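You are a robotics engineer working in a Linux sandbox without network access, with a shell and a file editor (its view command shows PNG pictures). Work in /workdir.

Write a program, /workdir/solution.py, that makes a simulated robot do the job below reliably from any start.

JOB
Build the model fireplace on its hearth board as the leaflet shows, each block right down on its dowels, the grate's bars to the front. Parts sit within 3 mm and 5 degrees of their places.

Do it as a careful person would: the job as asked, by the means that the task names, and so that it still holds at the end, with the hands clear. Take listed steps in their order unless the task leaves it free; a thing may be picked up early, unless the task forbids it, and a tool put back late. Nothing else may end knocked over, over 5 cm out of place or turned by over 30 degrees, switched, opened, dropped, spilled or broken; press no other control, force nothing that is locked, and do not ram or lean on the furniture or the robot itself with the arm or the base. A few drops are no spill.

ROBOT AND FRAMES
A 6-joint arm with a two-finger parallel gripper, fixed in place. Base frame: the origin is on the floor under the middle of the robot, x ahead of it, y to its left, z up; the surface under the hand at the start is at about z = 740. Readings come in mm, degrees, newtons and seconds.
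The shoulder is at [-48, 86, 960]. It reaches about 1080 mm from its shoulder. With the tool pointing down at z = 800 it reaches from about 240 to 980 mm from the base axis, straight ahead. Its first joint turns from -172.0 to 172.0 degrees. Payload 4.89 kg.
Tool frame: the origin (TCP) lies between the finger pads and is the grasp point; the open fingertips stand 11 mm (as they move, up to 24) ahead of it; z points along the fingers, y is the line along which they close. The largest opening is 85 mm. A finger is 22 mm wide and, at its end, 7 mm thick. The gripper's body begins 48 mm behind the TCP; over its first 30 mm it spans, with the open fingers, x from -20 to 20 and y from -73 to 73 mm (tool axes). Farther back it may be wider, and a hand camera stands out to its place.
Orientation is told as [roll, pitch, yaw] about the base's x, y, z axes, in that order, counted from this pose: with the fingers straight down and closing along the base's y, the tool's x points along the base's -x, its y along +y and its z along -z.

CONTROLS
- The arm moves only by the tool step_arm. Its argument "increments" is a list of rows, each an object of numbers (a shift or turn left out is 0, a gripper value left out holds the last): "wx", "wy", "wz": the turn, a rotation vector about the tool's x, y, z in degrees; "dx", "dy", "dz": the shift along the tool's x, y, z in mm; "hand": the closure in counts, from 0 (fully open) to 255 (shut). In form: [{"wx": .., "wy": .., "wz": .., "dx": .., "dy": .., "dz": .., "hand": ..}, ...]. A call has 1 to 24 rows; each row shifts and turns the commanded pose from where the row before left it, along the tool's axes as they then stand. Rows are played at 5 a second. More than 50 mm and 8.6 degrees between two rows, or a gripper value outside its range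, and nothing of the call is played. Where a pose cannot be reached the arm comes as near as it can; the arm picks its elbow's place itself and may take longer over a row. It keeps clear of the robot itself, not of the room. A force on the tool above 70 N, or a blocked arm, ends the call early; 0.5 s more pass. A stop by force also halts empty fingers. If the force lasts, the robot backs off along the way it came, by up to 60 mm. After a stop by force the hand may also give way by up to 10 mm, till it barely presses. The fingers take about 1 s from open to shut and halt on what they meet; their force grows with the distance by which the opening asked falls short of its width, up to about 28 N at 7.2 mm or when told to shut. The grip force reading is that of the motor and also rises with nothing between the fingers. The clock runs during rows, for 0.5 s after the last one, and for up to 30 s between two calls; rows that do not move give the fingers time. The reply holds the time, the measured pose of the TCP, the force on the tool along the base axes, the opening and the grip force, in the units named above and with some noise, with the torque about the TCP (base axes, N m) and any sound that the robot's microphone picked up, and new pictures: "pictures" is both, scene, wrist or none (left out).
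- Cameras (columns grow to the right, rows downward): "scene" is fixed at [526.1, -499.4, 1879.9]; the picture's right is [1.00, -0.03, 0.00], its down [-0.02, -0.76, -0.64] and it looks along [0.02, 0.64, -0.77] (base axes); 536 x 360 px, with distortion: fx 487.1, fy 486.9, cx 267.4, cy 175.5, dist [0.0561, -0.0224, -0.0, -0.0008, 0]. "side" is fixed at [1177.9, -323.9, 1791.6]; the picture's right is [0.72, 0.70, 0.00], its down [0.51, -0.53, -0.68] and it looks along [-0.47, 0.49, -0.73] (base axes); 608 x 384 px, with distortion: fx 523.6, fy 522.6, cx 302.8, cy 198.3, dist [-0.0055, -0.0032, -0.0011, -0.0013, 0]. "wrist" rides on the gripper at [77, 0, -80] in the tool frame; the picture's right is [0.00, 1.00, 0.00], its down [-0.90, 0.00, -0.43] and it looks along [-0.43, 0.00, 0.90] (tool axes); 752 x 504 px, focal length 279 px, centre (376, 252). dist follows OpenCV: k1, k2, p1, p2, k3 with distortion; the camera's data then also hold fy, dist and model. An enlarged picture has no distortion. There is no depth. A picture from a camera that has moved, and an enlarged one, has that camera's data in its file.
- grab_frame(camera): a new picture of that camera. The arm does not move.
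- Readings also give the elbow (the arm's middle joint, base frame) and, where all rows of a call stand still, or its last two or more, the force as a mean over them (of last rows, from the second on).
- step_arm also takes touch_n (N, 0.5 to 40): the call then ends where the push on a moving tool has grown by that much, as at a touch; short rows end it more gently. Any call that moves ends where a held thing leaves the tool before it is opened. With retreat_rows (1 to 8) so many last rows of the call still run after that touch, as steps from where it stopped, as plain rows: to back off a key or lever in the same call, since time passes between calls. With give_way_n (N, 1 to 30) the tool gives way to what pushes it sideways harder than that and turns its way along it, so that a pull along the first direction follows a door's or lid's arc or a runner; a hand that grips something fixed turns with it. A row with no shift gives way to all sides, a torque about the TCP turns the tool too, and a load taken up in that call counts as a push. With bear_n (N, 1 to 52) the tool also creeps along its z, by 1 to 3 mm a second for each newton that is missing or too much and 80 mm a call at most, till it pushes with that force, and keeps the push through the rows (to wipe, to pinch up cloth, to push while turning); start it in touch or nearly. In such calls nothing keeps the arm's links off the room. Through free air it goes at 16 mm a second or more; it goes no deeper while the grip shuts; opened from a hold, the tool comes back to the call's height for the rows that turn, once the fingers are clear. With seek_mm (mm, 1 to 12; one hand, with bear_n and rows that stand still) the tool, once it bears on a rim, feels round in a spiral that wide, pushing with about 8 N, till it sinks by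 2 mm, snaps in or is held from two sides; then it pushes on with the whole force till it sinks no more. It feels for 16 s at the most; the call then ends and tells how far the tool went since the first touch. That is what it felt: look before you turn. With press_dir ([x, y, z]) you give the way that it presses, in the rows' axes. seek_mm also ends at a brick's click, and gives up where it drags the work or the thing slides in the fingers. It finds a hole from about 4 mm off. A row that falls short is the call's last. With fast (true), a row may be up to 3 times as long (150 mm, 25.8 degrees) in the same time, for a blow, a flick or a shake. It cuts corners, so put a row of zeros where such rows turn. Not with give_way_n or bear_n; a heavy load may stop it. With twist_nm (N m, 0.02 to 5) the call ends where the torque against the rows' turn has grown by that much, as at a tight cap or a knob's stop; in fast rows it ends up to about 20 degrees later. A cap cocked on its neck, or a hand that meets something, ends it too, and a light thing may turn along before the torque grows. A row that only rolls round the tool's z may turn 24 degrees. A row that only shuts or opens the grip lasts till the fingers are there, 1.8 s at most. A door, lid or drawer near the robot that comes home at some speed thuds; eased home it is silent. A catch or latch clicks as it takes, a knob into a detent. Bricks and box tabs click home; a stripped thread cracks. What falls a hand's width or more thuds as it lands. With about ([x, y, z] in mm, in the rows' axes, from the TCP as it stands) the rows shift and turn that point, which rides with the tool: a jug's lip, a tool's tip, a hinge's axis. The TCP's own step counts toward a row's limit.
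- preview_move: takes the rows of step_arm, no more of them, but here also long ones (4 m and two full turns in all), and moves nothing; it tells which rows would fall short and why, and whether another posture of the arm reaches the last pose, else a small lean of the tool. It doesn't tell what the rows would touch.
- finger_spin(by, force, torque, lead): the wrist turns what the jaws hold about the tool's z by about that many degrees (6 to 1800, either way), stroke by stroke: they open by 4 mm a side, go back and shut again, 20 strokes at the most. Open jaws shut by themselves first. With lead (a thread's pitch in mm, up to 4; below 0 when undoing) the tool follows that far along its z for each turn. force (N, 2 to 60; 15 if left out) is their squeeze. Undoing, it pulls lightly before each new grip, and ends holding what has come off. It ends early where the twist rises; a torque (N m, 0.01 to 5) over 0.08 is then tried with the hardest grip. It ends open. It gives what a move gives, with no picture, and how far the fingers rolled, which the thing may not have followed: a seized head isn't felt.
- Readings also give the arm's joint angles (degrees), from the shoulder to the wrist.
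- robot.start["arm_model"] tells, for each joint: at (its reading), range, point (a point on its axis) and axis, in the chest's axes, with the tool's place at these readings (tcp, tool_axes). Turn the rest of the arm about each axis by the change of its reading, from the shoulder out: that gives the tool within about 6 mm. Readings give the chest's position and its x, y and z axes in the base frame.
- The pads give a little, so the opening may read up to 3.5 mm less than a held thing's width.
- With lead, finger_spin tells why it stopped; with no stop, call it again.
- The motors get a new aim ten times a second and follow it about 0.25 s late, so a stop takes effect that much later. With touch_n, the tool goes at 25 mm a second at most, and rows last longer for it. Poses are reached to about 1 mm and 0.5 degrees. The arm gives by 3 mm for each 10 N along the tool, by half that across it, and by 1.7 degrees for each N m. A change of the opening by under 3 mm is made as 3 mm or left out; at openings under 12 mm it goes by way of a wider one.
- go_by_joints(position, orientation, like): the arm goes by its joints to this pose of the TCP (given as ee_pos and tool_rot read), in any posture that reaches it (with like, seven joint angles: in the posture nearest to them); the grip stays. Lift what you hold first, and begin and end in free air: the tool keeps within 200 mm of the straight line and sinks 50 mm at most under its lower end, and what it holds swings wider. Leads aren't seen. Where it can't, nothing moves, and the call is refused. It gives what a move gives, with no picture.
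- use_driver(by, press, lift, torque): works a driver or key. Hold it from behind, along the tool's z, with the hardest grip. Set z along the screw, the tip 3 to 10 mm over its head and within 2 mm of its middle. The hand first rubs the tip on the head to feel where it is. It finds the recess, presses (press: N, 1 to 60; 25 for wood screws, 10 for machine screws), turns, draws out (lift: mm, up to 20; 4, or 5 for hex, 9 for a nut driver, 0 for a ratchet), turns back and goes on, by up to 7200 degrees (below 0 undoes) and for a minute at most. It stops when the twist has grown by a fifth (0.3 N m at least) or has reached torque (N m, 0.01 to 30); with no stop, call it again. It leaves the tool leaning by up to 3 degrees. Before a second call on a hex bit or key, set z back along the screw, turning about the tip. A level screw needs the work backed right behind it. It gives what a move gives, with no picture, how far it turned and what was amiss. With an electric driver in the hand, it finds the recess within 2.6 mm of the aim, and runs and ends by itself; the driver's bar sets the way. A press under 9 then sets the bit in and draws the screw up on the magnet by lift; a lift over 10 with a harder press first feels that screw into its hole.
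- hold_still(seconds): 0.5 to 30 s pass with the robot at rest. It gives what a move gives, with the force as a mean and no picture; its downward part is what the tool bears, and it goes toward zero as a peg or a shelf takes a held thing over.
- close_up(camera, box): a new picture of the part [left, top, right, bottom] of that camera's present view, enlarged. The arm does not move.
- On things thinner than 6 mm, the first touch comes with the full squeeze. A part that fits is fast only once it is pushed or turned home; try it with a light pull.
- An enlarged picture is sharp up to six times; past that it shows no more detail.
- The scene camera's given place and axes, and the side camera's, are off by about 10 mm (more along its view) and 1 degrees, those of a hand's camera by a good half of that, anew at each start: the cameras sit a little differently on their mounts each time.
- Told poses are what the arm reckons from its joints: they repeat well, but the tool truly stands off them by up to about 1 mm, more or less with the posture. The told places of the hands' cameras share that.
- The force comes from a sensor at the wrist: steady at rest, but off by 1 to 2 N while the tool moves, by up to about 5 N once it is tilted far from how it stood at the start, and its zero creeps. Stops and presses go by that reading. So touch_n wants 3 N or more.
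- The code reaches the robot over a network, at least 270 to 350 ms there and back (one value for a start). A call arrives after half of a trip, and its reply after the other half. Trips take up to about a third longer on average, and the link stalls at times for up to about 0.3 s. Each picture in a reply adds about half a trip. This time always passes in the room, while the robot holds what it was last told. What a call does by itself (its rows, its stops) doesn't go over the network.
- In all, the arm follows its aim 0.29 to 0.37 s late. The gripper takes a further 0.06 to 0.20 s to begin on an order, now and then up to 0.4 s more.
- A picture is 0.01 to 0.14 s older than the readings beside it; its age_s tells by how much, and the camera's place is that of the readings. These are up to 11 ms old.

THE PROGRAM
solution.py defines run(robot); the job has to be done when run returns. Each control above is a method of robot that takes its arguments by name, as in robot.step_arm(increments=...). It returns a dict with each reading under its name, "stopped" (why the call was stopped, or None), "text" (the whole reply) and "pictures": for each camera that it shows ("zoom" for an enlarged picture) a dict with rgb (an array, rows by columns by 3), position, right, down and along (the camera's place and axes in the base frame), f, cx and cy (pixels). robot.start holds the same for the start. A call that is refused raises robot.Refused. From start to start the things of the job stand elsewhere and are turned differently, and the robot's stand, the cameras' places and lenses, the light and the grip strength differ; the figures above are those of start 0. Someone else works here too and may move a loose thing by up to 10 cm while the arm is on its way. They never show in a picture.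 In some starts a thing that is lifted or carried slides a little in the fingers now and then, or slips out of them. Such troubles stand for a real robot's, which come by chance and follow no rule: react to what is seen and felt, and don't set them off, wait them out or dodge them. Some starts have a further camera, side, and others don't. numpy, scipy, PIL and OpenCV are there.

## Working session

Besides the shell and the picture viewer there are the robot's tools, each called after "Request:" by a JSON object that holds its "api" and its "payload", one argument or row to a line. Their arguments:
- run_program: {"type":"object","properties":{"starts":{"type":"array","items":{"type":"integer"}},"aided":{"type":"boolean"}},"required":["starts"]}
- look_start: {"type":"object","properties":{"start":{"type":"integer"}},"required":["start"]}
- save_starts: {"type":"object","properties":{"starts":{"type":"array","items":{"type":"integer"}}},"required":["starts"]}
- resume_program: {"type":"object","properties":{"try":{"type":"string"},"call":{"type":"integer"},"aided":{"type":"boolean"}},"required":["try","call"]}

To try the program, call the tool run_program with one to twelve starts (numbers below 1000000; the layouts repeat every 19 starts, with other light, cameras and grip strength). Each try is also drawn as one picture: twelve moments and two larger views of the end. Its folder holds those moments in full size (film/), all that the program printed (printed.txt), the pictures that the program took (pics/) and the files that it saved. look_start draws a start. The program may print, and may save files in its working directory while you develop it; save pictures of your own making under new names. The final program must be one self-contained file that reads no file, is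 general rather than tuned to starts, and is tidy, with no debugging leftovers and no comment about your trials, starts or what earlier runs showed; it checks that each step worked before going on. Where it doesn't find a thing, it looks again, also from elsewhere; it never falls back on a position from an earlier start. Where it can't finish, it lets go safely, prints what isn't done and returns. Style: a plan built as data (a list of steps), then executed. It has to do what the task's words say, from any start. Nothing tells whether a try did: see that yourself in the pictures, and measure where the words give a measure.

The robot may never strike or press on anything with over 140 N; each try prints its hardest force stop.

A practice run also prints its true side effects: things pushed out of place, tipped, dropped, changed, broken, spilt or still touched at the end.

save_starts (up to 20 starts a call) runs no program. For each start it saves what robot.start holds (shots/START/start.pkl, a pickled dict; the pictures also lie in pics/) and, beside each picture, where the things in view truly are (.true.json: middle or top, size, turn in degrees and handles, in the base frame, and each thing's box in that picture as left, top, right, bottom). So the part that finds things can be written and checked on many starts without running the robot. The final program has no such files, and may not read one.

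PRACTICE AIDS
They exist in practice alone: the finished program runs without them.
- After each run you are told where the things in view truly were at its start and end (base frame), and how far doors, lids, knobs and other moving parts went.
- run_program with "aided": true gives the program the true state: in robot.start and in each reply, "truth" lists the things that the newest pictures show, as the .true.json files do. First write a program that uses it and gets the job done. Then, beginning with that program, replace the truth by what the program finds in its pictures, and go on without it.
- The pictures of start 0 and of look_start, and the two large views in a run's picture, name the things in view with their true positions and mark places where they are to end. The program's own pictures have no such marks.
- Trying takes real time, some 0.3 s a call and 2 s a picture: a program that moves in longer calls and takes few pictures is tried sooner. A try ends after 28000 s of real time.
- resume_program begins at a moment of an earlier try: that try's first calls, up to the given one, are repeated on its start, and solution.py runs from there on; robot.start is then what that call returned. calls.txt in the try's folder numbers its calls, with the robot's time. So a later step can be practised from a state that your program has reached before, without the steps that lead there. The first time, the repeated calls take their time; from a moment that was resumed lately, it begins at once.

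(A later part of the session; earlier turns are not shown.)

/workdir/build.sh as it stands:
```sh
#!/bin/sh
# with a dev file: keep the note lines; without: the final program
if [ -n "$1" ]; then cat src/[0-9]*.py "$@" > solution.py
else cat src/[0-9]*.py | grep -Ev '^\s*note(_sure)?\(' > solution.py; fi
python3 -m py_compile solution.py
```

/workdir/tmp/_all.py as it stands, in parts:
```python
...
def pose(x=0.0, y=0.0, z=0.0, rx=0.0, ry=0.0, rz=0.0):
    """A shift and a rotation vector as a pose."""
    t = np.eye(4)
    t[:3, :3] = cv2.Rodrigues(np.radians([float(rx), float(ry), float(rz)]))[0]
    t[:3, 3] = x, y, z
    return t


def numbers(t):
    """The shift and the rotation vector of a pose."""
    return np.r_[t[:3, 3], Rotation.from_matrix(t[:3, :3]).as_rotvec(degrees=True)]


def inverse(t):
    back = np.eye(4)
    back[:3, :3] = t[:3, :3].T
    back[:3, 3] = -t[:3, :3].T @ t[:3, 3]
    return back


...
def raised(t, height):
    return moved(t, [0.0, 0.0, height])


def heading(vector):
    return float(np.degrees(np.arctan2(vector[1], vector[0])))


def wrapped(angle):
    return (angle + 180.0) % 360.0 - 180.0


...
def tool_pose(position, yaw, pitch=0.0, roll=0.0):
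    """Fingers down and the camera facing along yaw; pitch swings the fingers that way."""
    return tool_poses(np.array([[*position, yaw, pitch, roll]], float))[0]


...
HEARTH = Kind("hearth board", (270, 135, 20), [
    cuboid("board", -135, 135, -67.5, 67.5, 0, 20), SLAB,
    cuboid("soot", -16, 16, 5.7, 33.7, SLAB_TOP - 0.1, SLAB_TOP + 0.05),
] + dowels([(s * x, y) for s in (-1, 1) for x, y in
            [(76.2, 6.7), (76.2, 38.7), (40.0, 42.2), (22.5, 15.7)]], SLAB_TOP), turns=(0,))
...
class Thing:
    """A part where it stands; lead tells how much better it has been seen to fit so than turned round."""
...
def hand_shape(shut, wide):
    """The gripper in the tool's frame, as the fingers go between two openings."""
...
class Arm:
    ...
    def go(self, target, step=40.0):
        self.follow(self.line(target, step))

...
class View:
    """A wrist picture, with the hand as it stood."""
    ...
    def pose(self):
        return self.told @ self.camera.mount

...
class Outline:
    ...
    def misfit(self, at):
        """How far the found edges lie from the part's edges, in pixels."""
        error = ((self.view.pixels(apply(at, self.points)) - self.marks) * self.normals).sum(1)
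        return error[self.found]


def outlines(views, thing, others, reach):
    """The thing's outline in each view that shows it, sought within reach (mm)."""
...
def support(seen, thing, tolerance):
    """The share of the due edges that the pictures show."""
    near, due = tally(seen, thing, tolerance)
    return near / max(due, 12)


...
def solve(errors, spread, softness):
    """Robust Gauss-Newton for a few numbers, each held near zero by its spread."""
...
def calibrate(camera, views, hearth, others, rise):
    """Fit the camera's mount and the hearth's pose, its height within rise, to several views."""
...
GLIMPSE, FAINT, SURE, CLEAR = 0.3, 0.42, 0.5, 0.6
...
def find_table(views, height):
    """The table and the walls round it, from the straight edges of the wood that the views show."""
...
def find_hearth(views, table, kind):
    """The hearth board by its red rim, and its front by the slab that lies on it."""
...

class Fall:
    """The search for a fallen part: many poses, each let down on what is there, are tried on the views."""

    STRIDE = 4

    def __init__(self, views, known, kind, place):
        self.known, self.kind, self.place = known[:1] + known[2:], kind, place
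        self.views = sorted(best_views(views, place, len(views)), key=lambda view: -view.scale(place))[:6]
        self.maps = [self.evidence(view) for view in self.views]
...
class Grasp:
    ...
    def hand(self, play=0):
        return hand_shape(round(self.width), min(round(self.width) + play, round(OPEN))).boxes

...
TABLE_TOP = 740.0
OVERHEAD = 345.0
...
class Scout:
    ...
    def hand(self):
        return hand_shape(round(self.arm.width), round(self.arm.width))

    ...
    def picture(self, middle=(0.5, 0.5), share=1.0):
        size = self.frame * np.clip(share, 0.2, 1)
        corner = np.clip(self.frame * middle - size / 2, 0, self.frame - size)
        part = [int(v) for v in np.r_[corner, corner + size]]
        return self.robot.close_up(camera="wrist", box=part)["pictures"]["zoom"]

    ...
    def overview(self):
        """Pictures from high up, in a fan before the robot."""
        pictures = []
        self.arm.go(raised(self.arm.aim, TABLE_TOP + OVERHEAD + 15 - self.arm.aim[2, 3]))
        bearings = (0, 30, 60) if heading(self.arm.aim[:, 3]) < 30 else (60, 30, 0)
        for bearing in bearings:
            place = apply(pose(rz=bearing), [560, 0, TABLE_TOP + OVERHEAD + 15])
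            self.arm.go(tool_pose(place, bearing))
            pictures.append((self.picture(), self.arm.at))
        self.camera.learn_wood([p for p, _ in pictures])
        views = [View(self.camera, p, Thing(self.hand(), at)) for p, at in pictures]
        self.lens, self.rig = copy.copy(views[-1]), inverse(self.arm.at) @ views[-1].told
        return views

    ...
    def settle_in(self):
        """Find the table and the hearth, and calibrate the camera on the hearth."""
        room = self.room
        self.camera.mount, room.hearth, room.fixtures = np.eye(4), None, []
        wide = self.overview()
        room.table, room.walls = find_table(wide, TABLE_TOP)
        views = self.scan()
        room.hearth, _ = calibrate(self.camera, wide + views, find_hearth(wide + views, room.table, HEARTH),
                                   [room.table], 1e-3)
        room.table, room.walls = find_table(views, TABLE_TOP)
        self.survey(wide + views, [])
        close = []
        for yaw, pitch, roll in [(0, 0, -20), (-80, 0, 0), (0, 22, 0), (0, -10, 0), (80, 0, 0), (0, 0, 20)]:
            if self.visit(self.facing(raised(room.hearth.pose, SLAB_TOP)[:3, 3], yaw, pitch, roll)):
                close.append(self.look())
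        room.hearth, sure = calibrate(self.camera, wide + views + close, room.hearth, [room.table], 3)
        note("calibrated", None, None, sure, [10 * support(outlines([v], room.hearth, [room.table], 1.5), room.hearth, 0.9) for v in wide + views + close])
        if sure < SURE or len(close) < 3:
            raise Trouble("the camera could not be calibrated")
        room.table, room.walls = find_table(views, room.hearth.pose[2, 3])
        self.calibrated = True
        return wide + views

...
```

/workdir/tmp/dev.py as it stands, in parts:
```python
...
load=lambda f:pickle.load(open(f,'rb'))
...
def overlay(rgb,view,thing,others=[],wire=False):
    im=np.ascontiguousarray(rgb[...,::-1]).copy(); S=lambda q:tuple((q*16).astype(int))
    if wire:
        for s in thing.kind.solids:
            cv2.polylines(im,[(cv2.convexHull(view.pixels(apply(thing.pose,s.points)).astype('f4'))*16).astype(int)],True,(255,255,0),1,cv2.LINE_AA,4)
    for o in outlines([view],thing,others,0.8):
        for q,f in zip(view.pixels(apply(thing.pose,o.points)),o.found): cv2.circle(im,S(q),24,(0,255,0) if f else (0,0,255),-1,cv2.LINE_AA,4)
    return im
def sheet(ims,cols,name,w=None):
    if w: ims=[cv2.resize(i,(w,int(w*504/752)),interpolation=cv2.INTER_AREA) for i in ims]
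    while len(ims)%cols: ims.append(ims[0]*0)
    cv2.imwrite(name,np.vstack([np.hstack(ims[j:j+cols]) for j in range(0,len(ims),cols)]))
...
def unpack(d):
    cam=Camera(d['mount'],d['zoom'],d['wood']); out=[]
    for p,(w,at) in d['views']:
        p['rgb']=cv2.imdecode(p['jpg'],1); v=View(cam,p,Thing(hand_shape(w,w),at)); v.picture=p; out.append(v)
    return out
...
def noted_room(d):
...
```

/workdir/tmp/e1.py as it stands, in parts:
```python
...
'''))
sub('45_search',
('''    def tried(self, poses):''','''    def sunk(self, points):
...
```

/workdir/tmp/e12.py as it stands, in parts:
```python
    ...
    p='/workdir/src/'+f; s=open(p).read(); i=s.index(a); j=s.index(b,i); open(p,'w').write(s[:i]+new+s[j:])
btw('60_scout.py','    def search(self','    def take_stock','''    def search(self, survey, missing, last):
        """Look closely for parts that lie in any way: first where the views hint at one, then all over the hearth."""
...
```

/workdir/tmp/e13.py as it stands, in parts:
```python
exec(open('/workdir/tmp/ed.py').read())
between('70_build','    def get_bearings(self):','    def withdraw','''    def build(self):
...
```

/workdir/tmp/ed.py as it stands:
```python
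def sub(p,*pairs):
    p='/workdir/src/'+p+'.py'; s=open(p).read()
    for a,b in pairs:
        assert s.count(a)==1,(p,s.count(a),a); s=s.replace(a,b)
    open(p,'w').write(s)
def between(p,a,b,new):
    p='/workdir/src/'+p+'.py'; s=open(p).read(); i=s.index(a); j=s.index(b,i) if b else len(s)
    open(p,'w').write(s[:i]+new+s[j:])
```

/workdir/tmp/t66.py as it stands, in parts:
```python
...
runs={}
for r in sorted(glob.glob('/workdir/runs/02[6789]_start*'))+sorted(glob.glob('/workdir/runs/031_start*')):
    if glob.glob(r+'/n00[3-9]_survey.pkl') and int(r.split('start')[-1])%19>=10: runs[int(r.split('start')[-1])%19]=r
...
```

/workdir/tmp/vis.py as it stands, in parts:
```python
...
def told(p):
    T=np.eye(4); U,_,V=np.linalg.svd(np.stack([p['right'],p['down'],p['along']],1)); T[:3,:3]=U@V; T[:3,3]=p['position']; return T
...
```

View /workdir/runs/035_start330/film.png

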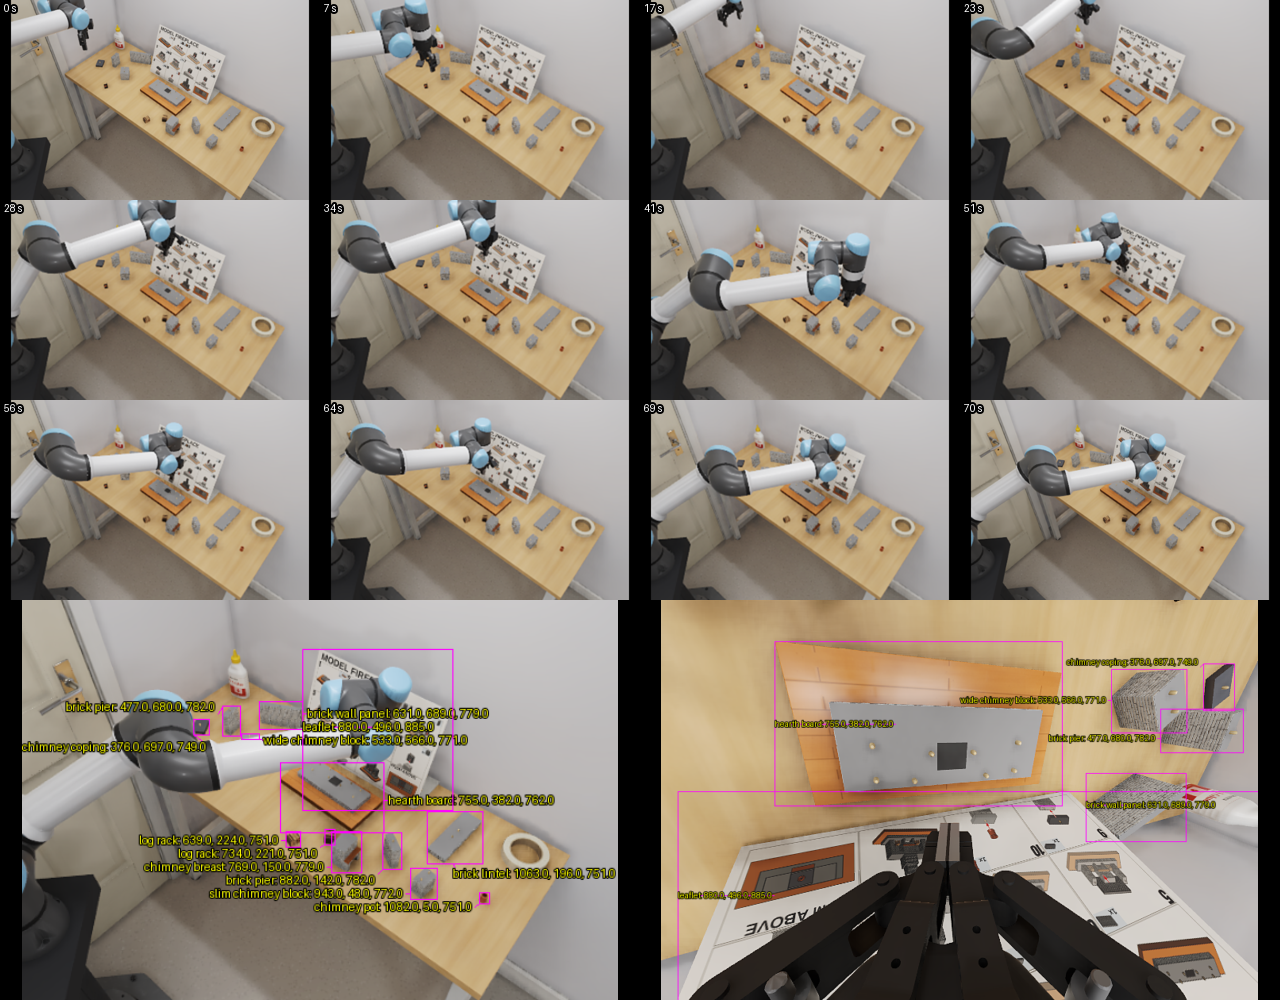

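```bash
cd /workdir; ls runs/035_start330/pics | head -50 | tr '\n' ' '; cat runs/035_start330/pics/$(ls runs/035_start330/pics | grep zoom.json | head -1); cat tmp/dev.py; sed -n '1,/^def calibrate/p' src/40_vision.py
```

```text
000_scene.json 000_scene.png 000_side.json 000_side.png 000_wrist.json 000_wrist.png 003_zoom.json 003_zoom.png 006_zoom.json 006_zoom.png 008_zoom.json 008_zoom.png 012_zoom.json 012_zoom.png 015_zoom.json 015_zoom.png 017_zoom.json 017_zoom.png 020_zoom.json 020_zoom.png 023_zoom.json 023_zoom.png 025_zoom.json 025_zoom.png 027_zoom.json 027_zoom.png 030_zoom.json 030_zoom.png 033_zoom.json 033_zoom.png 036_zoom.json 036_zoom.png 038_zoom.json 038_zoom.png 041_zoom.json 041_zoom.png 044_zoom.json 044_zoom.png {"position": [242.4, 419.7, 1181.2], "right": [-0.8659, 0.5001, -0.0043], "down": [0.4505, 0.7837, 0.4275], "along": [0.2172, 0.3682, -0.904], "f": 279.0, "cx": 376.0, "cy": 252.0, "age_s": 0.034}import pickle,sys,glob,json,time
_src=''.join(open(f).read() for f in sorted(glob.glob('/workdir/src/[0-9]*.py')))
exec(compile(_src,'/workdir/tmp/_all.py','exec')); open('/workdir/tmp/_all.py','w').write(_src)
np.set_printoptions(precision=2,suppress=True,linewidth=170)
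load=lambda f:pickle.load(open(f,'rb'))
KINDS={'hearth board':HEARTH,'log rack':RACK,'brick pier':PIER,'fire grate':GRATE,'chimney breast':BREAST,'brick wall panel':PANEL,'brick lintel':LINTEL,'wide chimney block':WIDE,'slim chimney block':SLIM,'chimney coping':COPING,'chimney pot':POT,'leaflet':LEAFLET}
def true_things(T):
    out=[]
    for t in T:
        if t['name'] in KINDS:
            p=pose(*t['centre'][:2],740,rz=t['yaw'])
            if t['name']=='chimney breast': p=p@pose(y=6.5)
            out.append(Thing(KINDS[t['name']],p))
    return out
def overlay(rgb,view,thing,others=[],wire=False):
    im=np.ascontiguousarray(rgb[...,::-1]).copy(); S=lambda q:tuple((q*16).astype(int))
    if wire:
        for s in thing.kind.solids:
            cv2.polylines(im,[(cv2.convexHull(view.pixels(apply(thing.pose,s.points)).astype('f4'))*16).astype(int)],True,(255,255,0),1,cv2.LINE_AA,4)
    for o in outlines([view],thing,others,0.8):
        for q,f in zip(view.pixels(apply(thing.pose,o.points)),o.found): cv2.circle(im,S(q),24,(0,255,0) if f else (0,0,255),-1,cv2.LINE_AA,4)
    return im
def sheet(ims,cols,name,w=None):
    if w: ims=[cv2.resize(i,(w,int(w*504/752)),interpolation=cv2.INTER_AREA) for i in ims]
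    while len(ims)%cols: ims.append(ims[0]*0)
    cv2.imwrite(name,np.vstack([np.hstack(ims[j:j+cols]) for j in range(0,len(ims),cols)]))
def camof(s):
    m,z,w=load('/workdir/tmp/cams.pkl')[s]; return Camera(m,z,w)
def wire(im,view,thing,k=1,off=(0,0),col=(255,255,0)):
    for s in thing.kind.solids:
        cv2.polylines(im,[(cv2.convexHull(((view.pixels(apply(thing.pose,s.points))-off+.5)*k-.5).astype('f4'))*16).astype(int)],True,col,1,cv2.LINE_AA,4)
    return im
def crop(p,view,thing,size=500,pad=1.3,draw=True,gamma=0.7):
    px=view.pixels(thing.points); c=(px.min(0)+px.max(0))/2; r=np.ptp(px,axis=0).max()/2*pad; k=size/(2*r); off=c-r
    im=cv2.warpAffine(np.ascontiguousarray(p['rgb'][...,::-1]),np.array([[k,0,(-off[0]+.5)*k-.5],[0,k,(-off[1]+.5)*k-.5]]),(size,size),flags=cv2.INTER_CUBIC)
    im=(255*(im/255)**gamma).astype('u1')
    return wire(im,view,thing,k,off) if draw else im
ALLK={k.name:k for k in [HEARTH,GRATE,RACK,BREAST,PIER,PANEL,LINTEL,WIDE,SLIM,COPING,POT,LEAFLET,TAPE]}
def unpack(d):
    cam=Camera(d['mount'],d['zoom'],d['wood']); out=[]
    for p,(w,at) in d['views']:
        p['rgb']=cv2.imdecode(p['jpg'],1); v=View(cam,p,Thing(hand_shape(w,w),at)); v.picture=p; out.append(v)
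    return out
_KIN=[]
def noted_room(d):
    if not _KIN: _KIN.append(Kinematics(load('/workdir/shots/0/start.pkl')))
    room=Room(_KIN[0])
    for n,p,size in d['things']:
        if n=='table': room.table,room.walls=[Thing(k,p) for k in furniture(*size[:2])]
        elif n=='hearth board': room.hearth=Thing(hearth_with([s for s in PLAN if s.name in d['done']]),p)
        elif n in("leaflet","glue bottle","tape roll"): room.fixtures.append(Thing(ALLK[n],p))
        elif n in ALLK: room.loose.append(Thing(ALLK[n],p))
    if d['clutter']: room.fixtures.append(Thing(Kind('clutter',(0,0,0),[Solid('stone',o,f) for o,f in d['clutter']],margin=2.0),np.eye(4)))
    return room
def noted(f):
    """view, thing, others, dict from a note file"""
    d=load(f); v=unpack(d)[0]; room=noted_room(d); d['picture']=v.picture
    thing=Thing(room.hearth.kind if d['kind']=='hearth board' else ALLK[d['kind']],d['pose'])
    return v,thing,[t for t in room.things() if not(t.kind.name==thing.kind.name and apart(t.pose,thing.pose)[0]<12)],d
def cropfit(p,view,thing,others,size=500,pad=1.3,gamma=0.7,reach=0.8):
    px=view.pixels(thing.points); c=(px.min(0)+px.max(0))/2; r=np.ptp(px,axis=0).max()/2*pad; k=size/(2*r); off=c-r
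    im=crop(p,view,thing,size,pad,False,gamma)
    for o in outlines([view],thing,others,reach):
        q=view.pixels(apply(thing.pose,o.points)); e=np.abs(((q-o.marks)*o.normals).sum(1))
        for a,m,f,ee in zip(q,o.marks,o.found,e):
            good=f and ee<max(1.2,0.6*reach*view.scale(thing.middle))
            cv2.circle(im,tuple((((a-off+.5)*k-.5)*16).astype(int)),28,(0,255,0) if good else (0,255,255) if f else (0,0,255),-1,cv2.LINE_AA,4)
    return im
def note(*a): pass
def note_sure(t,s): t.sure=s
# ---------------------------------------------------------------- pictures

def log_colour(rgb, blur=0.8):
    logs = np.log(cv2.GaussianBlur(rgb.astype(np.float32), (0, 0), blur) + 8)
    yellow = logs[..., 1] - logs[..., 2]
    return np.dstack([yellow, logs[..., 0] - logs[..., 1] - 0.42 * yellow, logs[..., 1]])


def shades(colour):
    """Colours in units that mix in a straight line across a blurred edge."""
    yellow, red, light = np.moveaxis(np.asarray(colour, np.float32), -1, 0)
    r, g, b = np.exp(light + red + 0.42 * yellow), np.exp(light), np.exp(light - yellow)
    return np.stack([(g - b) / 0.1, (r - g - 0.42 * (g - b)) / 0.08, g / 0.25], -1)


def disc(size):
    return cv2.getStructuringElement(cv2.MORPH_ELLIPSE, (size, size))


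@dataclass
class Camera:
    """What is learnt about the wrist camera: its mount's error, its lens and the table's colour."""

    mount: np.ndarray = field(default_factory=lambda: np.eye(4))
    zoom: float = 0.9985
    wood: np.ndarray = None

    def learn_wood(self, pictures):
        colours = np.vstack([log_colour(p["rgb"])[::4, ::4].reshape(-1, 3) for p in pictures])
        wood = (colours[:, 0] > 0.22) & (np.abs(colours[:, 1]) < 0.13) & (colours[:, 2] > 4.3)
        if wood.mean() < 0.02:
            raise Trouble("the table is not in sight")
        self.wood = np.median(colours[wood], axis=0)


class View:
    """A wrist picture, with the hand as it stood."""

    def __init__(self, camera, picture, hand=None):
        self.camera = camera
        self.hand = hand
        self.focal = picture["f"]
        self.centre = np.array([picture["cx"], picture["cy"]]) - 0.5
        self.shape = np.array(picture["rgb"].shape[1::-1])
        left, _, right = np.linalg.svd(np.stack([picture[k] for k in ("right", "down", "along")], 1))
        self.told = pose(*picture["position"])
        self.told[:3, :3] = left @ right
        self.colour = (log_colour(picture["rgb"]) - camera.wood).astype(np.float32)
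        self.shades = shades(self.colour)

    @property
    def pose(self):
        return self.told @ self.camera.mount

    def pixels(self, points):
        seen = apply(inverse(self.pose), points)
        return seen[..., :2] / np.maximum(seen[..., 2:], 1.0) * self.focal * self.camera.zoom + self.centre

    def rays(self, pixels):
        flat = (pixels - self.centre) / (self.focal * self.camera.zoom)
        return unit(np.c_[flat, np.ones(len(flat))]) @ self.pose[:3, :3].T

    def shows(self, pixels, border=0):
        return ((pixels >= border) & (pixels <= self.shape - 1 - border)).all(-1)

    def scale(self, point):
        """Pixels to a mm at a point."""
        return self.focal / max(apply(inverse(self.pose), point)[2], 1.0)

    @staticmethod
    def sample(image, pixels, outside=0):
        grid = pixels.reshape(len(pixels), -1, 2).astype(np.float32)
        found = cv2.remap(image, grid, None, cv2.INTER_LINEAR, borderValue=(outside,) * 4)
        return found.reshape(pixels.shape[:-1] + image.shape[2:])

    def bare_table(self):
        """The pixels that show the table top."""
        yellow, red, light = cv2.split(self.colour)
        wood = (np.abs(yellow) < 0.12) & (np.abs(red) < 0.06) & (light > -0.7)
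        if wood.mean() > 0.1:
            yellow, red, light = (c - np.median(c[wood]) for c in (yellow, red, light))
        size = 2 * int(self.focal / 65) + 1
        groove = cv2.morphologyEx(light, cv2.MORPH_BLACKHAT, disc(size))
        glare = 0.45 * np.maximum(light, 0)
        other = (yellow < -0.12 - glare) | (yellow > 0.4) | (red > 0.13) | (light < -0.95) | (groove > 0.14)
        return 1 - cv2.morphologyEx(other.astype(np.uint8), cv2.MORPH_CLOSE, disc(size))

    def silhouette(self, things):
        mask = np.zeros(self.shape[::-1], np.uint8)
        back = inverse(self.pose)
        for thing in things:
            for solid in thing.kind.solids:
                points = apply(back @ thing.pose, solid.points)
                near, far = points[points[:, 2] < 20], points[points[:, 2] >= 20]
                if len(far):
                    share = (20 - near[:, None, 2:]) / (far[:, 2:] - near[:, None, 2:])
                    cut = (near[:, None] + share * (far - near[:, None])).reshape(-1, 3)
                    pixels = self.pixels(apply(self.pose, np.vstack([far, cut])))
                    cv2.fillConvexPoly(mask, cv2.convexHull(pixels.round().astype(np.int32)), 1)
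        return mask

    def unexplained(self, things):
        """The pixels that show neither the bare table, which comes first, nor any of the things."""
        table, *others = things
        size = 2 * int(self.focal / 130) + 1
        known = cv2.dilate(self.silhouette(others + ([self.hand] if self.hand else [])), disc(size))
        return cv2.erode(self.silhouette([table]), disc(3 * size)) & (1 - known) & (1 - self.bare_table)

    def cast(self, pixels, things):
        """The solid that each pixel shows (None for the background), and how far off it is."""
        rays = self.rays(pixels)
        nearest = np.full(len(rays), np.inf)
        solids = np.full(len(rays), None)
        low, high = pixels.min(0), pixels.max(0)
        for thing in things + ([self.hand] if self.hand else []):
            outline = self.pixels(thing.points)
            if (outline.max(0) < low).any() or (outline.min(0) > high).any():
                continue
            back = inverse(thing.pose)
            origin, turned_rays = apply(back, self.pose[:3, 3]), rays @ back[:3, :3].T
            for solid in thing.kind.solids:
                depth = solid.hit(origin, turned_rays)
                solids[depth < nearest] = solid
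                nearest = np.minimum(nearest, depth)
        return solids, nearest

    def edges(self, blur):
        """For each pixel how clear an edge it lies on, and that edge's direction at twice its angle."""
        smooth = cv2.GaussianBlur(self.colour * np.float32([2, 2, 1]), (0, 0), blur)
        across, down = (cv2.Sobel(smooth, -1, dx, 1 - dx, scale=blur / 8) for dx in (1, 0))
        both = np.dstack([(across ** 2 - down ** 2).sum(2), 2 * (across * down).sum(2)])
        strength = np.sqrt(np.linalg.norm(both, axis=2, keepdims=True))
        return both / (strength + 1e-6) / (strength + 0.05)

    def lines(self):
        return self.edges(self.focal / 280)


def finishes(solids):
    return np.array([s.finish if s else "stone" for s in solids])


def shades_of(solids):
    return shades([FINISH[name] for name in finishes(solids)])


@dataclass
class Outline:
    """Points on a part's visible edges, and where the picture shows those edges."""

    view: View
    points: np.ndarray
    normals: np.ndarray
    contrast: np.ndarray
    hollow: np.ndarray
    marks: np.ndarray = None
    found: np.ndarray = None

    @classmethod
    def of(cls, view, thing, others):
        points, normals, owners = [], [], []
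        spacing = np.clip(max(thing.kind.size) * view.scale(thing.middle) / 6, 3, 7)
        for solid in thing.kind.solids:
            pixels = view.pixels(apply(thing.pose, solid.points))
            ring = cv2.convexHull(pixels.astype(np.float32), returnPoints=False)[:, 0]
            sides = pixels[np.roll(ring, -1)] - pixels[ring]
            counts = np.linalg.norm(sides, axis=1) / (1.5 if solid.finish == "hole" else spacing)
            due = np.cumsum(np.minimum(counts, 24)).round().astype(int)
            for a, b, along, count in zip(ring, np.roll(ring, -1), sides, np.diff(due, prepend=0)):
                share = (np.arange(count)[:, None] + 0.5) / max(count, 1)
                points += list(solid.points[a] + share * (solid.points[b] - solid.points[a]))
                normals += [unit(np.array([along[1], -along[0]]))] * count
                owners += [solid] * count
        points, normals = np.reshape(points, (-1, 3)), np.reshape(normals, (-1, 2))
        pixels = view.pixels(apply(thing.pose, points))
        keep = view.shows(pixels, 3)
        if not keep.any():
            return cls(view, points[keep], normals[keep], points[keep], keep[keep])
        beside = np.vstack([pixels - 0.8 * normals, pixels + 1.5 * normals])
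        inner, outer = np.split(view.cast(beside, [thing] + others)[0], 2)
        contrast = shades_of(outer) - shades_of(inner)
        keep &= (inner == np.array(owners)) & (finishes(outer) != "hand")
        keep &= np.linalg.norm(contrast, axis=1) > 1.2
        return cls(view, points[keep], normals[keep], contrast[keep], finishes(inner)[keep] == "hole")

    def search(self, at, reach):
        """Look along each normal for the change of colour that is due there; a hole may be light or dark."""
        pixels = self.view.pixels(apply(at, self.points))
        steps = np.arange(-np.ceil(reach) - 1, np.ceil(reach) + 1.5)
        tangents = self.normals[:, ::-1] * [1, -1]
        grid = (pixels[:, None, None] + steps[:, None, None] * self.normals[:, None, None]
                + np.array([-1.0, 0.0, 1.0])[:, None] * tangents[:, None, None])
        colour = View.sample(self.view.shades, grid, np.nan).mean(2)
        profile = np.einsum("nsc,nc->ns", colour, unit(self.contrast))
        rise = np.nan_to_num(profile[:, 2:] - profile[:, :-2])
        rise /= np.linalg.norm(self.contrast, axis=1, keepdims=True)
        rise[self.hollow] = 2 * np.abs(rise[self.hollow])
        best = np.argmax(rise * np.exp(-0.7 * (steps[1:-1] / reach) ** 2), axis=1)
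        best = np.clip(best, 1, rise.shape[1] - 2)
        before, peak, after = (rise[np.arange(len(best)), best + k] for k in (-1, 0, 1))
        bend = np.minimum(before - 2 * peak + after, -1e-6)
        offset = steps[best + 1] + np.clip(0.5 * (before - after) / bend, -1, 1)
        self.marks = pixels + offset[:, None] * self.normals
        self.found = (peak > 0.12) & (peak >= before) & (peak >= after)

    def misfit(self, at):
        """How far the found edges lie from the part's edges, in pixels."""
        error = ((self.view.pixels(apply(at, self.points)) - self.marks) * self.normals).sum(1)
        return error[self.found]


def outlines(views, thing, others, reach):
    """The thing's outline in each view that shows it, sought within reach (mm)."""
    seen = [Outline.of(view, thing, others) for view in views]
    seen = [o for o in seen if len(o.points) >= 6]
    for outline in seen:
        outline.search(thing.pose, max(reach * outline.view.scale(thing.middle), 2.5))
    return seen


def tally(seen, thing, tolerance):
    """How many edge points the pictures show within tolerance (mm), and how many are due; holes count double."""
    near = due = 0
    for outline in seen:
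        weights = 1 + outline.hollow
        limit = max(1.2, tolerance * outline.view.scale(thing.middle))
        near += weights[outline.found] @ (np.abs(outline.misfit(thing.pose)) < limit)
        due += weights.sum()
    return near, due


def support(seen, thing, tolerance):
    """The share of the due edges that the pictures show."""
    near, due = tally(seen, thing, tolerance)
    return near / max(due, 12)


def right_way_up(views, ways, others):
    """Of some ways for a part to fill one space, the one whose holes and dowels the views bear out best."""
    counts = [tally(outlines(views, way, others, 1.5), way, 0.9) for way in ways]
    return ways[np.argmax([3 * near - due for near, due in counts])]


def solve(errors, spread, softness):
    """Robust Gauss-Newton for a few numbers, each held near zero by its spread."""
    values = np.zeros(len(spread))
    for _ in range(5):
        now = errors(values)
        slope = np.stack([(errors(values + step) - now) / 1e-3 for step in 1e-3 * np.eye(len(spread))], 1)
        weight = 1 / (softness ** 2 + now ** 2)
        hold = 1 / np.square(spread)
        values -= np.linalg.solve((slope.T * weight) @ slope + np.diag(hold),
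                                  (slope.T * weight) @ now + hold * values)
    return values


LEVEL = (10, 10, 0, 0, 0, 15)
ANYHOW = (3, 3, 3, 3, 3, 3)


def fit(views, thing, others, reaches=(6, 3, 1.5, 0.8), freedom=LEVEL):
    """The thing moved onto its edges in the views, and how well they bear it out.

    freedom tells how far it may shift along and turn about the base's axes.
    """
    free = np.flatnonzero(freedom)
    pivot = pose(*thing.middle)
    held = inverse(pivot) @ thing.pose
    total = np.zeros(6)

    def placed(change):
        values = total.copy()
        values[free] += change
        return pivot @ pose(*values) @ held

    for reach in reaches:
        seen = outlines(views, thing, others, reach)
        if sum(o.found.sum() for o in seen) < 8:
            return thing, 0.0
        softness = max(0.5, reach * np.mean([o.view.scale(thing.middle) for o in seen]) / 4)
        total[free] += solve(lambda change: np.concatenate([o.misfit(placed(change)) for o in seen]),
                             np.array(freedom, float)[free], softness)
        thing = Thing(thing.kind, placed(0.0))
    reach = max(reaches[-1], 1.5)
    return thing, support(outlines(views, thing, others, reach), thing, 0.6 * reach)


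def calibrate(camera, views, hearth, others, rise):
```

```bash
cd /workdir; cat > tmp/t67.py <<'EOF'
# replay the calibration of a run from its pictures
exec(open('/workdir/tmp/dev.py').read())
def views_of(run):
    d=load(run+'/n001_survey.pkl'); vs=unpack(d); cam=vs[0].camera
    rig=inverse(vs[-1].told)@vs[-1].hand.pose
    fs=sorted(glob.glob(run+'/pics/*_zoom.json'))[len(vs):]
    n=[l for l in open(run+'/log.txt') if 'calibrated' in l][0].count(',')+1-len(vs)
    close=[]
    for f in fs[:n]:
        p=json.load(open(f)); p['rgb']=cv2.imread(f[:-4]+'png')[...,::-1]; v=View(cam,p); v.hand=Thing(hand_shape(0,0),v.told@rig); v.picture=p; close.append(v)
    return d,cam,vs,close
if __name__=='__main__':
  for run in sys.argv[1:]:
    d,cam,vs,close=views_of(run); room=noted_room(d); h=room.hearth
    T=[t for t in d['truth'] if t['name']=='hearth board'][0]
    def show(tag,s): print(tag,'%.2f'%s,numbers(cam.mount),round(cam.zoom,4),h.pose[:3,3]-T['centre'],round(heading(h.pose[:,0])-T['yaw'],1))
    show('first',0)
    for k in range(3):
        h,s=calibrate(cam,vs+close,h,[room.table],3); show('cal',s)
    sheet([overlay(v.picture['rgb'],v,h,[room.table]) for v in (close+vs[4:8])[:9]],3,'/workdir/tmp/o.png',600)
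EOF
python3 tmp/t67.py runs/035_start331 runs/035_start330
```

```text
first 0.00 [ -1.1  -10.45  13.15  -0.17  -0.38  -0.29] 0.9985 [ -0.03  -0.79 -22.  ] -0.0
cal 0.81 [-0.88 -9.49 12.48 -0.05 -0.41 -0.24] 0.9991 [ -0.1   -0.55 -22.19] -0.1
cal 0.81 [-0.89 -9.49 12.4  -0.05 -0.41 -0.25] 0.9995 [ -0.1   -0.55 -22.19] -0.1
cal 0.82 [-0.9  -9.48 12.35 -0.05 -0.41 -0.25] 0.9998 [ -0.09  -0.55 -22.2 ] -0.1
first 0.00 [ -7.06 -11.69 -12.97  -1.25   0.85  -0.61] 0.9985 [  7.28   6.3  -22.  ] 0.3
cal 0.50 [  5.19   1.18 -11.67   0.34   0.39   0.13] 0.999 [  0.04  -1.08 -23.01] -0.3
cal 0.72 [  5.52   1.61 -12.73   0.34   0.37   0.16] 0.9998 [ -0.12  -1.24 -22.09] -0.4
cal 0.72 [  5.54   1.62 -12.89   0.33   0.36   0.16] 1.0003 [ -0.12  -1.23 -22.08] -0.4
```

```bash
cd /workdir; cat > tmp/e14.py <<'EOF'
exec(open('/workdir/tmp/ed.py').read())
between('40_vision','def calibrate(','PALM =','''def calibrate(camera, views, hearth, others, rise):
    """Fit the camera's mount and the hearth's pose, its height within rise, to several views."""
    def errors(change):
        camera.mount, camera.zoom = mount @ pose(*change[:6]), zoom + change[6] / 100
        hearth.pose = at @ pose(*change[7:10], rz=change[10])
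        return np.concatenate([o.misfit(hearth.pose) for o in seen])

    for reach in (16, 10, 6, 3, 1.5, 1, 0.8):
        for _ in range(6):
            seen = outlines(views, hearth, others, reach)
            if len(seen) < 3:
                return hearth, 0.0
            mount, zoom, at = camera.mount, camera.zoom, hearth.pose
            found = solve(errors, [5, 5, 8, 0.6, 0.6, 0.6, 0.02, 10, 10, rise, 3], max(0.5, reach / 2))
            errors(found)
            if np.abs(found).max() < reach / 12:
                break
    return hearth, support(seen, hearth, 0.5)


''')
sub('60_scout',('''        self.arm.go(raised(self.arm.aim, TABLE_TOP + OVERHEAD + 15 - self.arm.aim[2, 3]))
''','''        go = self.travel if self.room.table else self.arm.go
        if not self.room.table:
            go(raised(self.arm.aim, TABLE_TOP + OVERHEAD + 15 - self.arm.aim[2, 3]))
'''),('            self.arm.go(tool_pose(place, bearing))','            go(tool_pose(place, bearing))'),
('''        self.camera.mount, room.hearth, room.fixtures = np.eye(4), None, []
        wide = self.overview()
''','''        self.camera.mount = np.eye(4)
        wide = self.overview()
'''))
EOF
python3 tmp/e14.py
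cat > tmp/t68.py <<'EOF'
__name__='x'
exec(open('/workdir/tmp/t67.py').read())
import os
runs=[r for r in sorted(glob.glob('/workdir/runs/035_start*')+glob.glob('/workdir/runs/02[6789]_start*')) if os.path.exists(r+'/n001_survey.pkl') and os.path.isdir(r+'/pics')][::-1]
for run in runs[int(sys.argv[1])::2]:
  try:
    d,cam,vs,close=views_of(run); t0=time.time(); cam.mount=np.eye(4); cam.zoom=0.9985
    T=[t for t in d['truth'] if t['name']=='hearth board'][0]
    table,_=find_table(vs[:3],740.); h,s0=calibrate(cam,vs,find_hearth(vs,table,HEARTH),[table],1e-3); e0=(h.pose[:3,3]-T['centre']+[0,0,22])@h.pose[:3,:3]
    table,_=find_table(vs[3:],740.); h,s=calibrate(cam,vs+close,h,[table],3)
    old=[l for l in open(run+'/log.txt') if 'calibrated' in l][0].split()[3]
    print(run[-12:],'%.2f'%s0,e0.round(1),'%.2f'%s,old,((h.pose[:3,3]-T['centre']+[0,0,22])@h.pose[:3,:3]).round(1),numbers(cam.mount)[:3].round(),len(close),'%.0fs'%(time.time()-t0),flush=True)
  except Exception as e: print(run[-12:],repr(e)[:80])
EOF
(timeout 560 python3 tmp/t68.py 0 > tmp/a.txt 2>&1 &); timeout 560 python3 tmp/t68.py 1; sleep 15; cat tmp/a.txt
```

```text
035_start340 0.81 [ 0.  -0.1  0. ] 0.83 0.82 [ 0.   0.1 -0.6] [-1.  2. -6.] 6 3s
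035_start338 0.77 [ 0.2 -1.3  0. ] 0.77 0.76 [ 0.6 -1.3 -0.3] [ 2. -4. 10.] 6 3s
035_start336 0.82 [-0.1  0.8  0. ] 0.80 0.79 [-0.1  0.6  0.2] [ 1. -5.  6.] 6 4s
035_start334 0.81 [-0.   0.6 -0. ] 0.80 0.79 [0.  0.5 0. ] [-1. -1.  4.] 6 4s
035_start332 0.75 [-0.4 -0.6  0. ] 0.75 0.75 [-0.4 -0.3  0.5] [11. -5. -7.] 6 4s
035_start330 0.34 [ 0.1  9.5 -0. ] 0.71 0.43 [ 0.8 -0.9 -0.1] [  6.   2. -13.] 5 5s
035_start341 0.79 [0.5 0.1 0. ] 0.78 0.78 [ 0.6  0.2 -0.1] [-2. -7. -7.] 6 3s
035_start339 0.82 [-0.5  0.1 -0. ] 0.81 0.80 [-0.5  0.  -0.2] [ -3. -10. -13.] 6 4s
035_start337 0.79 [ 0.6  0.6 -0. ] 0.81 0.81 [0.5 0.4 0.2] [-0.  2. -3.] 6 4s
035_start335 0.86 [ 0.2 -0.6  0. ] 0.80 0.80 [ 0.3 -0.4 -0.3] [-3.  2. 10.] 6 4s
035_start333 0.82 [-0.4 -0.2 -0. ] 0.79 0.79 [ 0.  -0.4 -0.3] [ 0. -4.  1.] 6 4s
035_start331 0.82 [ 0.7 -0.4  0. ] 0.81 0.81 [ 0.4 -0.3 -0.2] [ -1. -10.  12.] 6 4s
```

```bash
cd /workdir; cat > tmp/e15.py <<'EOF'
exec(open('/workdir/tmp/ed.py').read())
between('40_vision','def calibrate(','PALM =','''def adjust(camera, views, hearth, others, rise):
    """Move the camera's mount and the hearth, its height within rise, till the views agree. Returns how well."""
    def errors(change):
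        camera.mount, camera.zoom = mount @ pose(*change[:6]), zoom + change[6] / 100
        hearth.pose = at @ pose(*change[7:10], rz=change[10])
        return np.concatenate([o.misfit(hearth.pose) for o in seen])

    for reach in (16, 10, 6, 3, 1.5, 1, 0.8):
        for _ in range(6):
            seen = outlines(views, hearth, others, reach)
            if len(seen) < 3:
                return 0.0
            mount, zoom, at = camera.mount, camera.zoom, hearth.pose
            found = solve(errors, [5, 5, 8, 0.6, 0.6, 0.6, 0.02, 10, 10, rise, 3], max(0.5, reach / 2))
            errors(found)
            if np.abs(found).max() < reach / 12:
                break
    return support(seen, hearth, 0.5)


def calibrate(camera, views, hearth, others, rise):
    """Adjust the camera and the hearth, beginning from other places of the hearth while they agree badly."""
    fits, mount, zoom, at = [], camera.mount, camera.zoom, hearth.pose
    for shift in itertools.product((0, -12, 12), repeat=2):
        camera.mount, camera.zoom, hearth.pose = mount, zoom, at @ pose(*shift)
        fits.append((adjust(camera, views, hearth, others, rise), camera.mount, camera.zoom, hearth.pose))
        if fits[-1][0] > 0.68:
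            break
    sure, camera.mount, camera.zoom, hearth.pose = max(fits, key=lambda f: f[0])
    return hearth, sure


''')
EOF
python3 tmp/e15.py
cat > tmp/t69.py <<'EOF'
# first-stage calibration under big made-up mount errors
exec(open('/workdir/tmp/dev.py').read())
import os
runs=[r for r in sorted(glob.glob('/workdir/runs/035_start*')+glob.glob('/workdir/runs/02[6789]_start*')) if os.path.exists(r+'/n001_survey.pkl')][::-1]
_adj=adjust; N=[]
def adjust(*a): s=_adj(*a); N.append(round(s,2)); return s
rng=np.random.default_rng(int(sys.argv[1]))
for run in runs[int(sys.argv[1])::2]:
    d=load(run+'/n001_survey.pkl'); vs=unpack(d); cam=vs[0].camera; t0=time.time(); N.clear(); real=numbers(cam.mount)
    err=rng.normal(0,[10,10,10,.7,.7,.7])
    if '330' not in run:
        for v in vs: v.told=v.told@cam.mount@pose(*err)
    cam.mount=np.eye(4); cam.zoom=0.9985
    T=[t for t in d['truth'] if t['name']=='hearth board'][0]
    try:
        table,_=find_table(vs[:3],740.); h,s0=calibrate(cam,vs,find_hearth(vs,table,HEARTH),[table],1e-3); e0=(h.pose[:3,3]-T['centre']+[0,0,22])@h.pose[:3,:3]
        print(run[-12:],real[:3].round(),err[:3].round(),*N,e0.round(1)[:2],round(wrapped(heading(h.pose[:,0])-T['yaw'])),'%.0fs'%(time.time()-t0),flush=True)
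    except Trouble as e: print(run[-12:],err.round(1),e)
EOF
(timeout 560 python3 tmp/t69.py 0 > tmp/a.txt 2>&1 &); timeout 560 python3 tmp/t69.py 1; sleep 15; cat tmp/a.txt
```

```text
035_start340 [-1.  2. -5.] [3. 8. 3.] 0.45 0.81 [ 0.  -0.1] 0 4s
035_start338 [ 3. -5. 11.] [-5.  6.  4.] 0.77 [ 0.2 -1.3] 0 2s
035_start336 [ 1. -6.  8.] [-7. -2. -5.] 0.82 [-0.1  0.8] 0 2s
035_start334 [-0. -3.  5.] [-8. -3.  0.] 0.8 [-0.1  0.6] 0 3s
035_start332 [11. -8. -6.] [-27. -19.  -2.] 0.29 0.3 0.15 0.34 0.28 0.14 0.29 0.28 0.16 [ 12.3 -14.6] -1 19s
035_start330 [ -7. -12. -13.] [ 21. -11.  -4.] 0.34 0.72 [ 0.6 -1.1] 0 4s
029_start205 [4. 2. 2.] [ -5. -16.   2.] 0.81 [0.1 0.6] 0 2s
029_start200 [-4.  4. -8.] [-1. -9. -1.] 0.83 [-0.3  0.3] 0 3s
028_start123 [ 5. -7.  3.] [6. 9. 3.] 0.33 0.83 [-0.1  0.3] 0 4s
028_start115 [ 2. -1. -9.] [  9. -11.   9.] 0.8 [ 0.1 -0. ] 0 3s
028_start108 [-1. -2. 11.] [  1.   3. -10.] 0.77 [ 1.1 -0.2] 0 2s
028_start102 [ 0. -8. 11.] [  2.   8. -16.] 0.75 [0.3 0.6] 0 2s
/027_start60 [ 5. -2.  4.] [-8.  8.  3.] 0.79 [ 0.1 -0.1] 0 2s
/027_start57 [5. 2. 8.] [-1. -4.  8.] 0.82 [-0.8  1. ] 0 2s
/027_start49 [ 2. -1. -3.] [ 9.  7. -6.] 0.86 [ 0.1 -0.6] 0 2s
/027_start45 [-1. -3. -6.] [ 9.  3. -1.] 0.8 [0.4 0.1] 0 2s
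/026_start46 [8. 1. 7.] [ -1.   0. -14.] 0.85 [0.3 0.7] 0 2s
/026_start43 [ 1. -2. -5.] [-1.  7. 12.] 0.8 [ 0.1 -0.2] 0 2s
/026_start40 [-5. -5.  4.] [18. -1. -7.] 0.32 0.78 [-0.8 -1.4] 0 5s
/026_start38 [ 0. -4. 12.] [ 0.  0. -7.] 0.86 [-0.6 -0.2] 0 2s
035_start341 [-2. -8. -6.] [ 1. -1.  6.] 0.79 [0.5 0.1] 0 2s
035_start339 [ -3. -10. -13.] [13.  9. -7.] 0.82 [-0.5  0.1] 0 3s
035_start337 [-1.  0. -2.] [-23.  -2. -12.] 0.41 0.25 0.41 0.79 [0.6 0.6] 0 8s
035_start335 [-3.  0. 10.] [ 4. 10. -1.] 0.86 [ 0.2 -0.6] 0 2s
035_start333 [ 1. -5.  1.] [ 9.  1. -7.] 0.81 [-0.4 -0.2] 0 2s
035_start331 [ -1. -10.  13.] [-10.  -2.  -2.] 0.81 [ 0.7 -0.4] 0 2s
029_start206 [-0. -6. -9.] [-7. -1.  8.] 0.8 [-0.3 -0.2] 0 3s
029_start202 [ 2. -3. -0.] [13.  8.  3.] 0.86 [0.5 0.2] 0 3s
028_start134 [-1. -4. -4.] [18. 13.  4.] 0.27 0.3 0.28 0.27 0.3 0.29 0.27 0.29 0.21 [-12.2  16.1] 0 22s
028_start117 [ 5. -8.  2.] [-13.   4.   4.] 0.81 [-0.1 -0.1] 0 2s
028_start113 [-2. -2. -3.] [ -4. -12.  17.] 0.75 [0.3 0.7] 0 2s
028_start104 [ 4. -6. -9.] [16. 13.  6.] 0.29 0.3 0.31 0.29 0.29 0.32 0.3 0.29 0.3 [-22.6 -17.5] 0 18s
/027_start71 [-1.  1. 11.] [10. -6. 18.] 0.76 [0.4 0.6] 0 2s
/027_start58 [-2. -6. -5.] [ 0. 20.  2.] 0.37 0.83 [ 0.  -0.3] 0 4s
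/027_start51 [-2.  2.  9.] [-13.   6.   6.] 0.82 [-0.1  0.6] 0 3s
/027_start47 [-1. -3.  3.] [-3. 16. -4.] 0.82 [-0.6  0.3] 0 3s
/026_start52 [ 3. -3.  6.] [  2.  -6. -13.] 0.75 [-1.1 -0.8] 0 3s
```

```bash
cd /workdir; cat > tmp/e16.py <<'EOF'
exec(open('/workdir/tmp/ed.py').read())
between('40_vision','def calibrate(','PALM =','')
sub('40_vision',('def adjust(','def calibrate('))
sub('45_search',('class Fall:','''def first_sight(camera, views, table):
    """The bare hearth board, with the camera calibrated on it; from other guesses of its mount if need be."""
    fits = []
    for shift in itertools.product((0, -12, 12), repeat=2):
        camera.mount = pose(*shift)
        hearth = find_hearth(views, table, HEARTH)
        fits.append((calibrate(camera, views, hearth, [table], 1e-3), camera.mount, hearth))
        if fits[-1][0] > CLEAR:
            break
    _, camera.mount, hearth = max(fits, key=lambda f: f[0])
    return hearth


class Fall:'''))
sub('60_scout',('''        room.hearth, _ = calibrate(self.camera, wide + views, find_hearth(wide + views, room.table, HEARTH),
                                   [room.table], 1e-3)
''','''        room.hearth = first_sight(self.camera, wide + views, room.table)
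'''),('room.hearth, sure = calibrate(','sure = calibrate('),('''        self.camera.mount = np.eye(4)
''',''))
EOF
python3 tmp/e16.py; sed -i 's/_adj=adjust/_adj=calibrate/; s/def adjust/def calibrate/; s/h,s0=calibrate(cam,vs,find_hearth(vs,table,HEARTH),\[table\],1e-3)/h=first_sight(cam,vs,table)/' tmp/t69.py
(timeout 560 python3 tmp/t69.py 0 > tmp/a.txt 2>&1 &); timeout 560 python3 tmp/t69.py 1 > tmp/b.txt 2>&1; sleep 25; cat tmp/a.txt tmp/b.txt | grep -Ev '\] 0\.[0-9]+ \['; cat tmp/a.txt tmp/b.txt | wc -l
```

```text
035_start337 [-1.  0. -2.] [-23.  -2. -12.] 0.41 0.24 0.3 0.3 0.23 0.32 0.79 [0.6 0.6] 0 25s
028_start134 [-1. -4. -4.] [18. 13.  4.] 0.27 0.29 0.29 0.31 0.76 [-0.6  0.4] 0 16s
028_start104 [ 4. -6. -9.] [16. 13.  6.] 0.29 0.3 0.31 0.39 0.85 [-0.4 -0.4] 0 15s
/027_start58 [-2. -6. -5.] [ 0. 20.  2.] 0.37 0.83 [ 0.  -0.3] 0 5s
035_start340 [-1.  2. -5.] [3. 8. 3.] 0.45 0.81 [ 0.  -0.1] 0 5s
035_start332 [11. -8. -6.] [-27. -19.  -2.] 0.29 0.29 0.35 0.16 0.14 0.16 0.34 0.3 0.74 [-0.4 -0.6] 0 28s
035_start330 [ -7. -12. -13.] [ 21. -11.  -4.] 0.34 0.72 [ 0.6 -1.1] 0 5s
028_start123 [ 5. -7.  3.] [6. 9. 3.] 0.33 0.83 [-0.2  0.3] 0 5s
/026_start40 [-5. -5.  4.] [18. -1. -7.] 0.32 0.28 0.79 [-0.7 -1.4] 0 11s
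40
```

```bash
cd /workdir; ./build.sh tmp/hooks.py tmp/h_awk.py; rm -rf runs/031_start*/pics runs/03[234]_*; for d in runs/035_start3*; do echo -n "$d: "; grep -c "TROUBLE something" $d/log.txt; done | awk '{printf "%s ",$2}'
```

```text
0 0 1 0 0 0 0 0 1 0 0 0 
```

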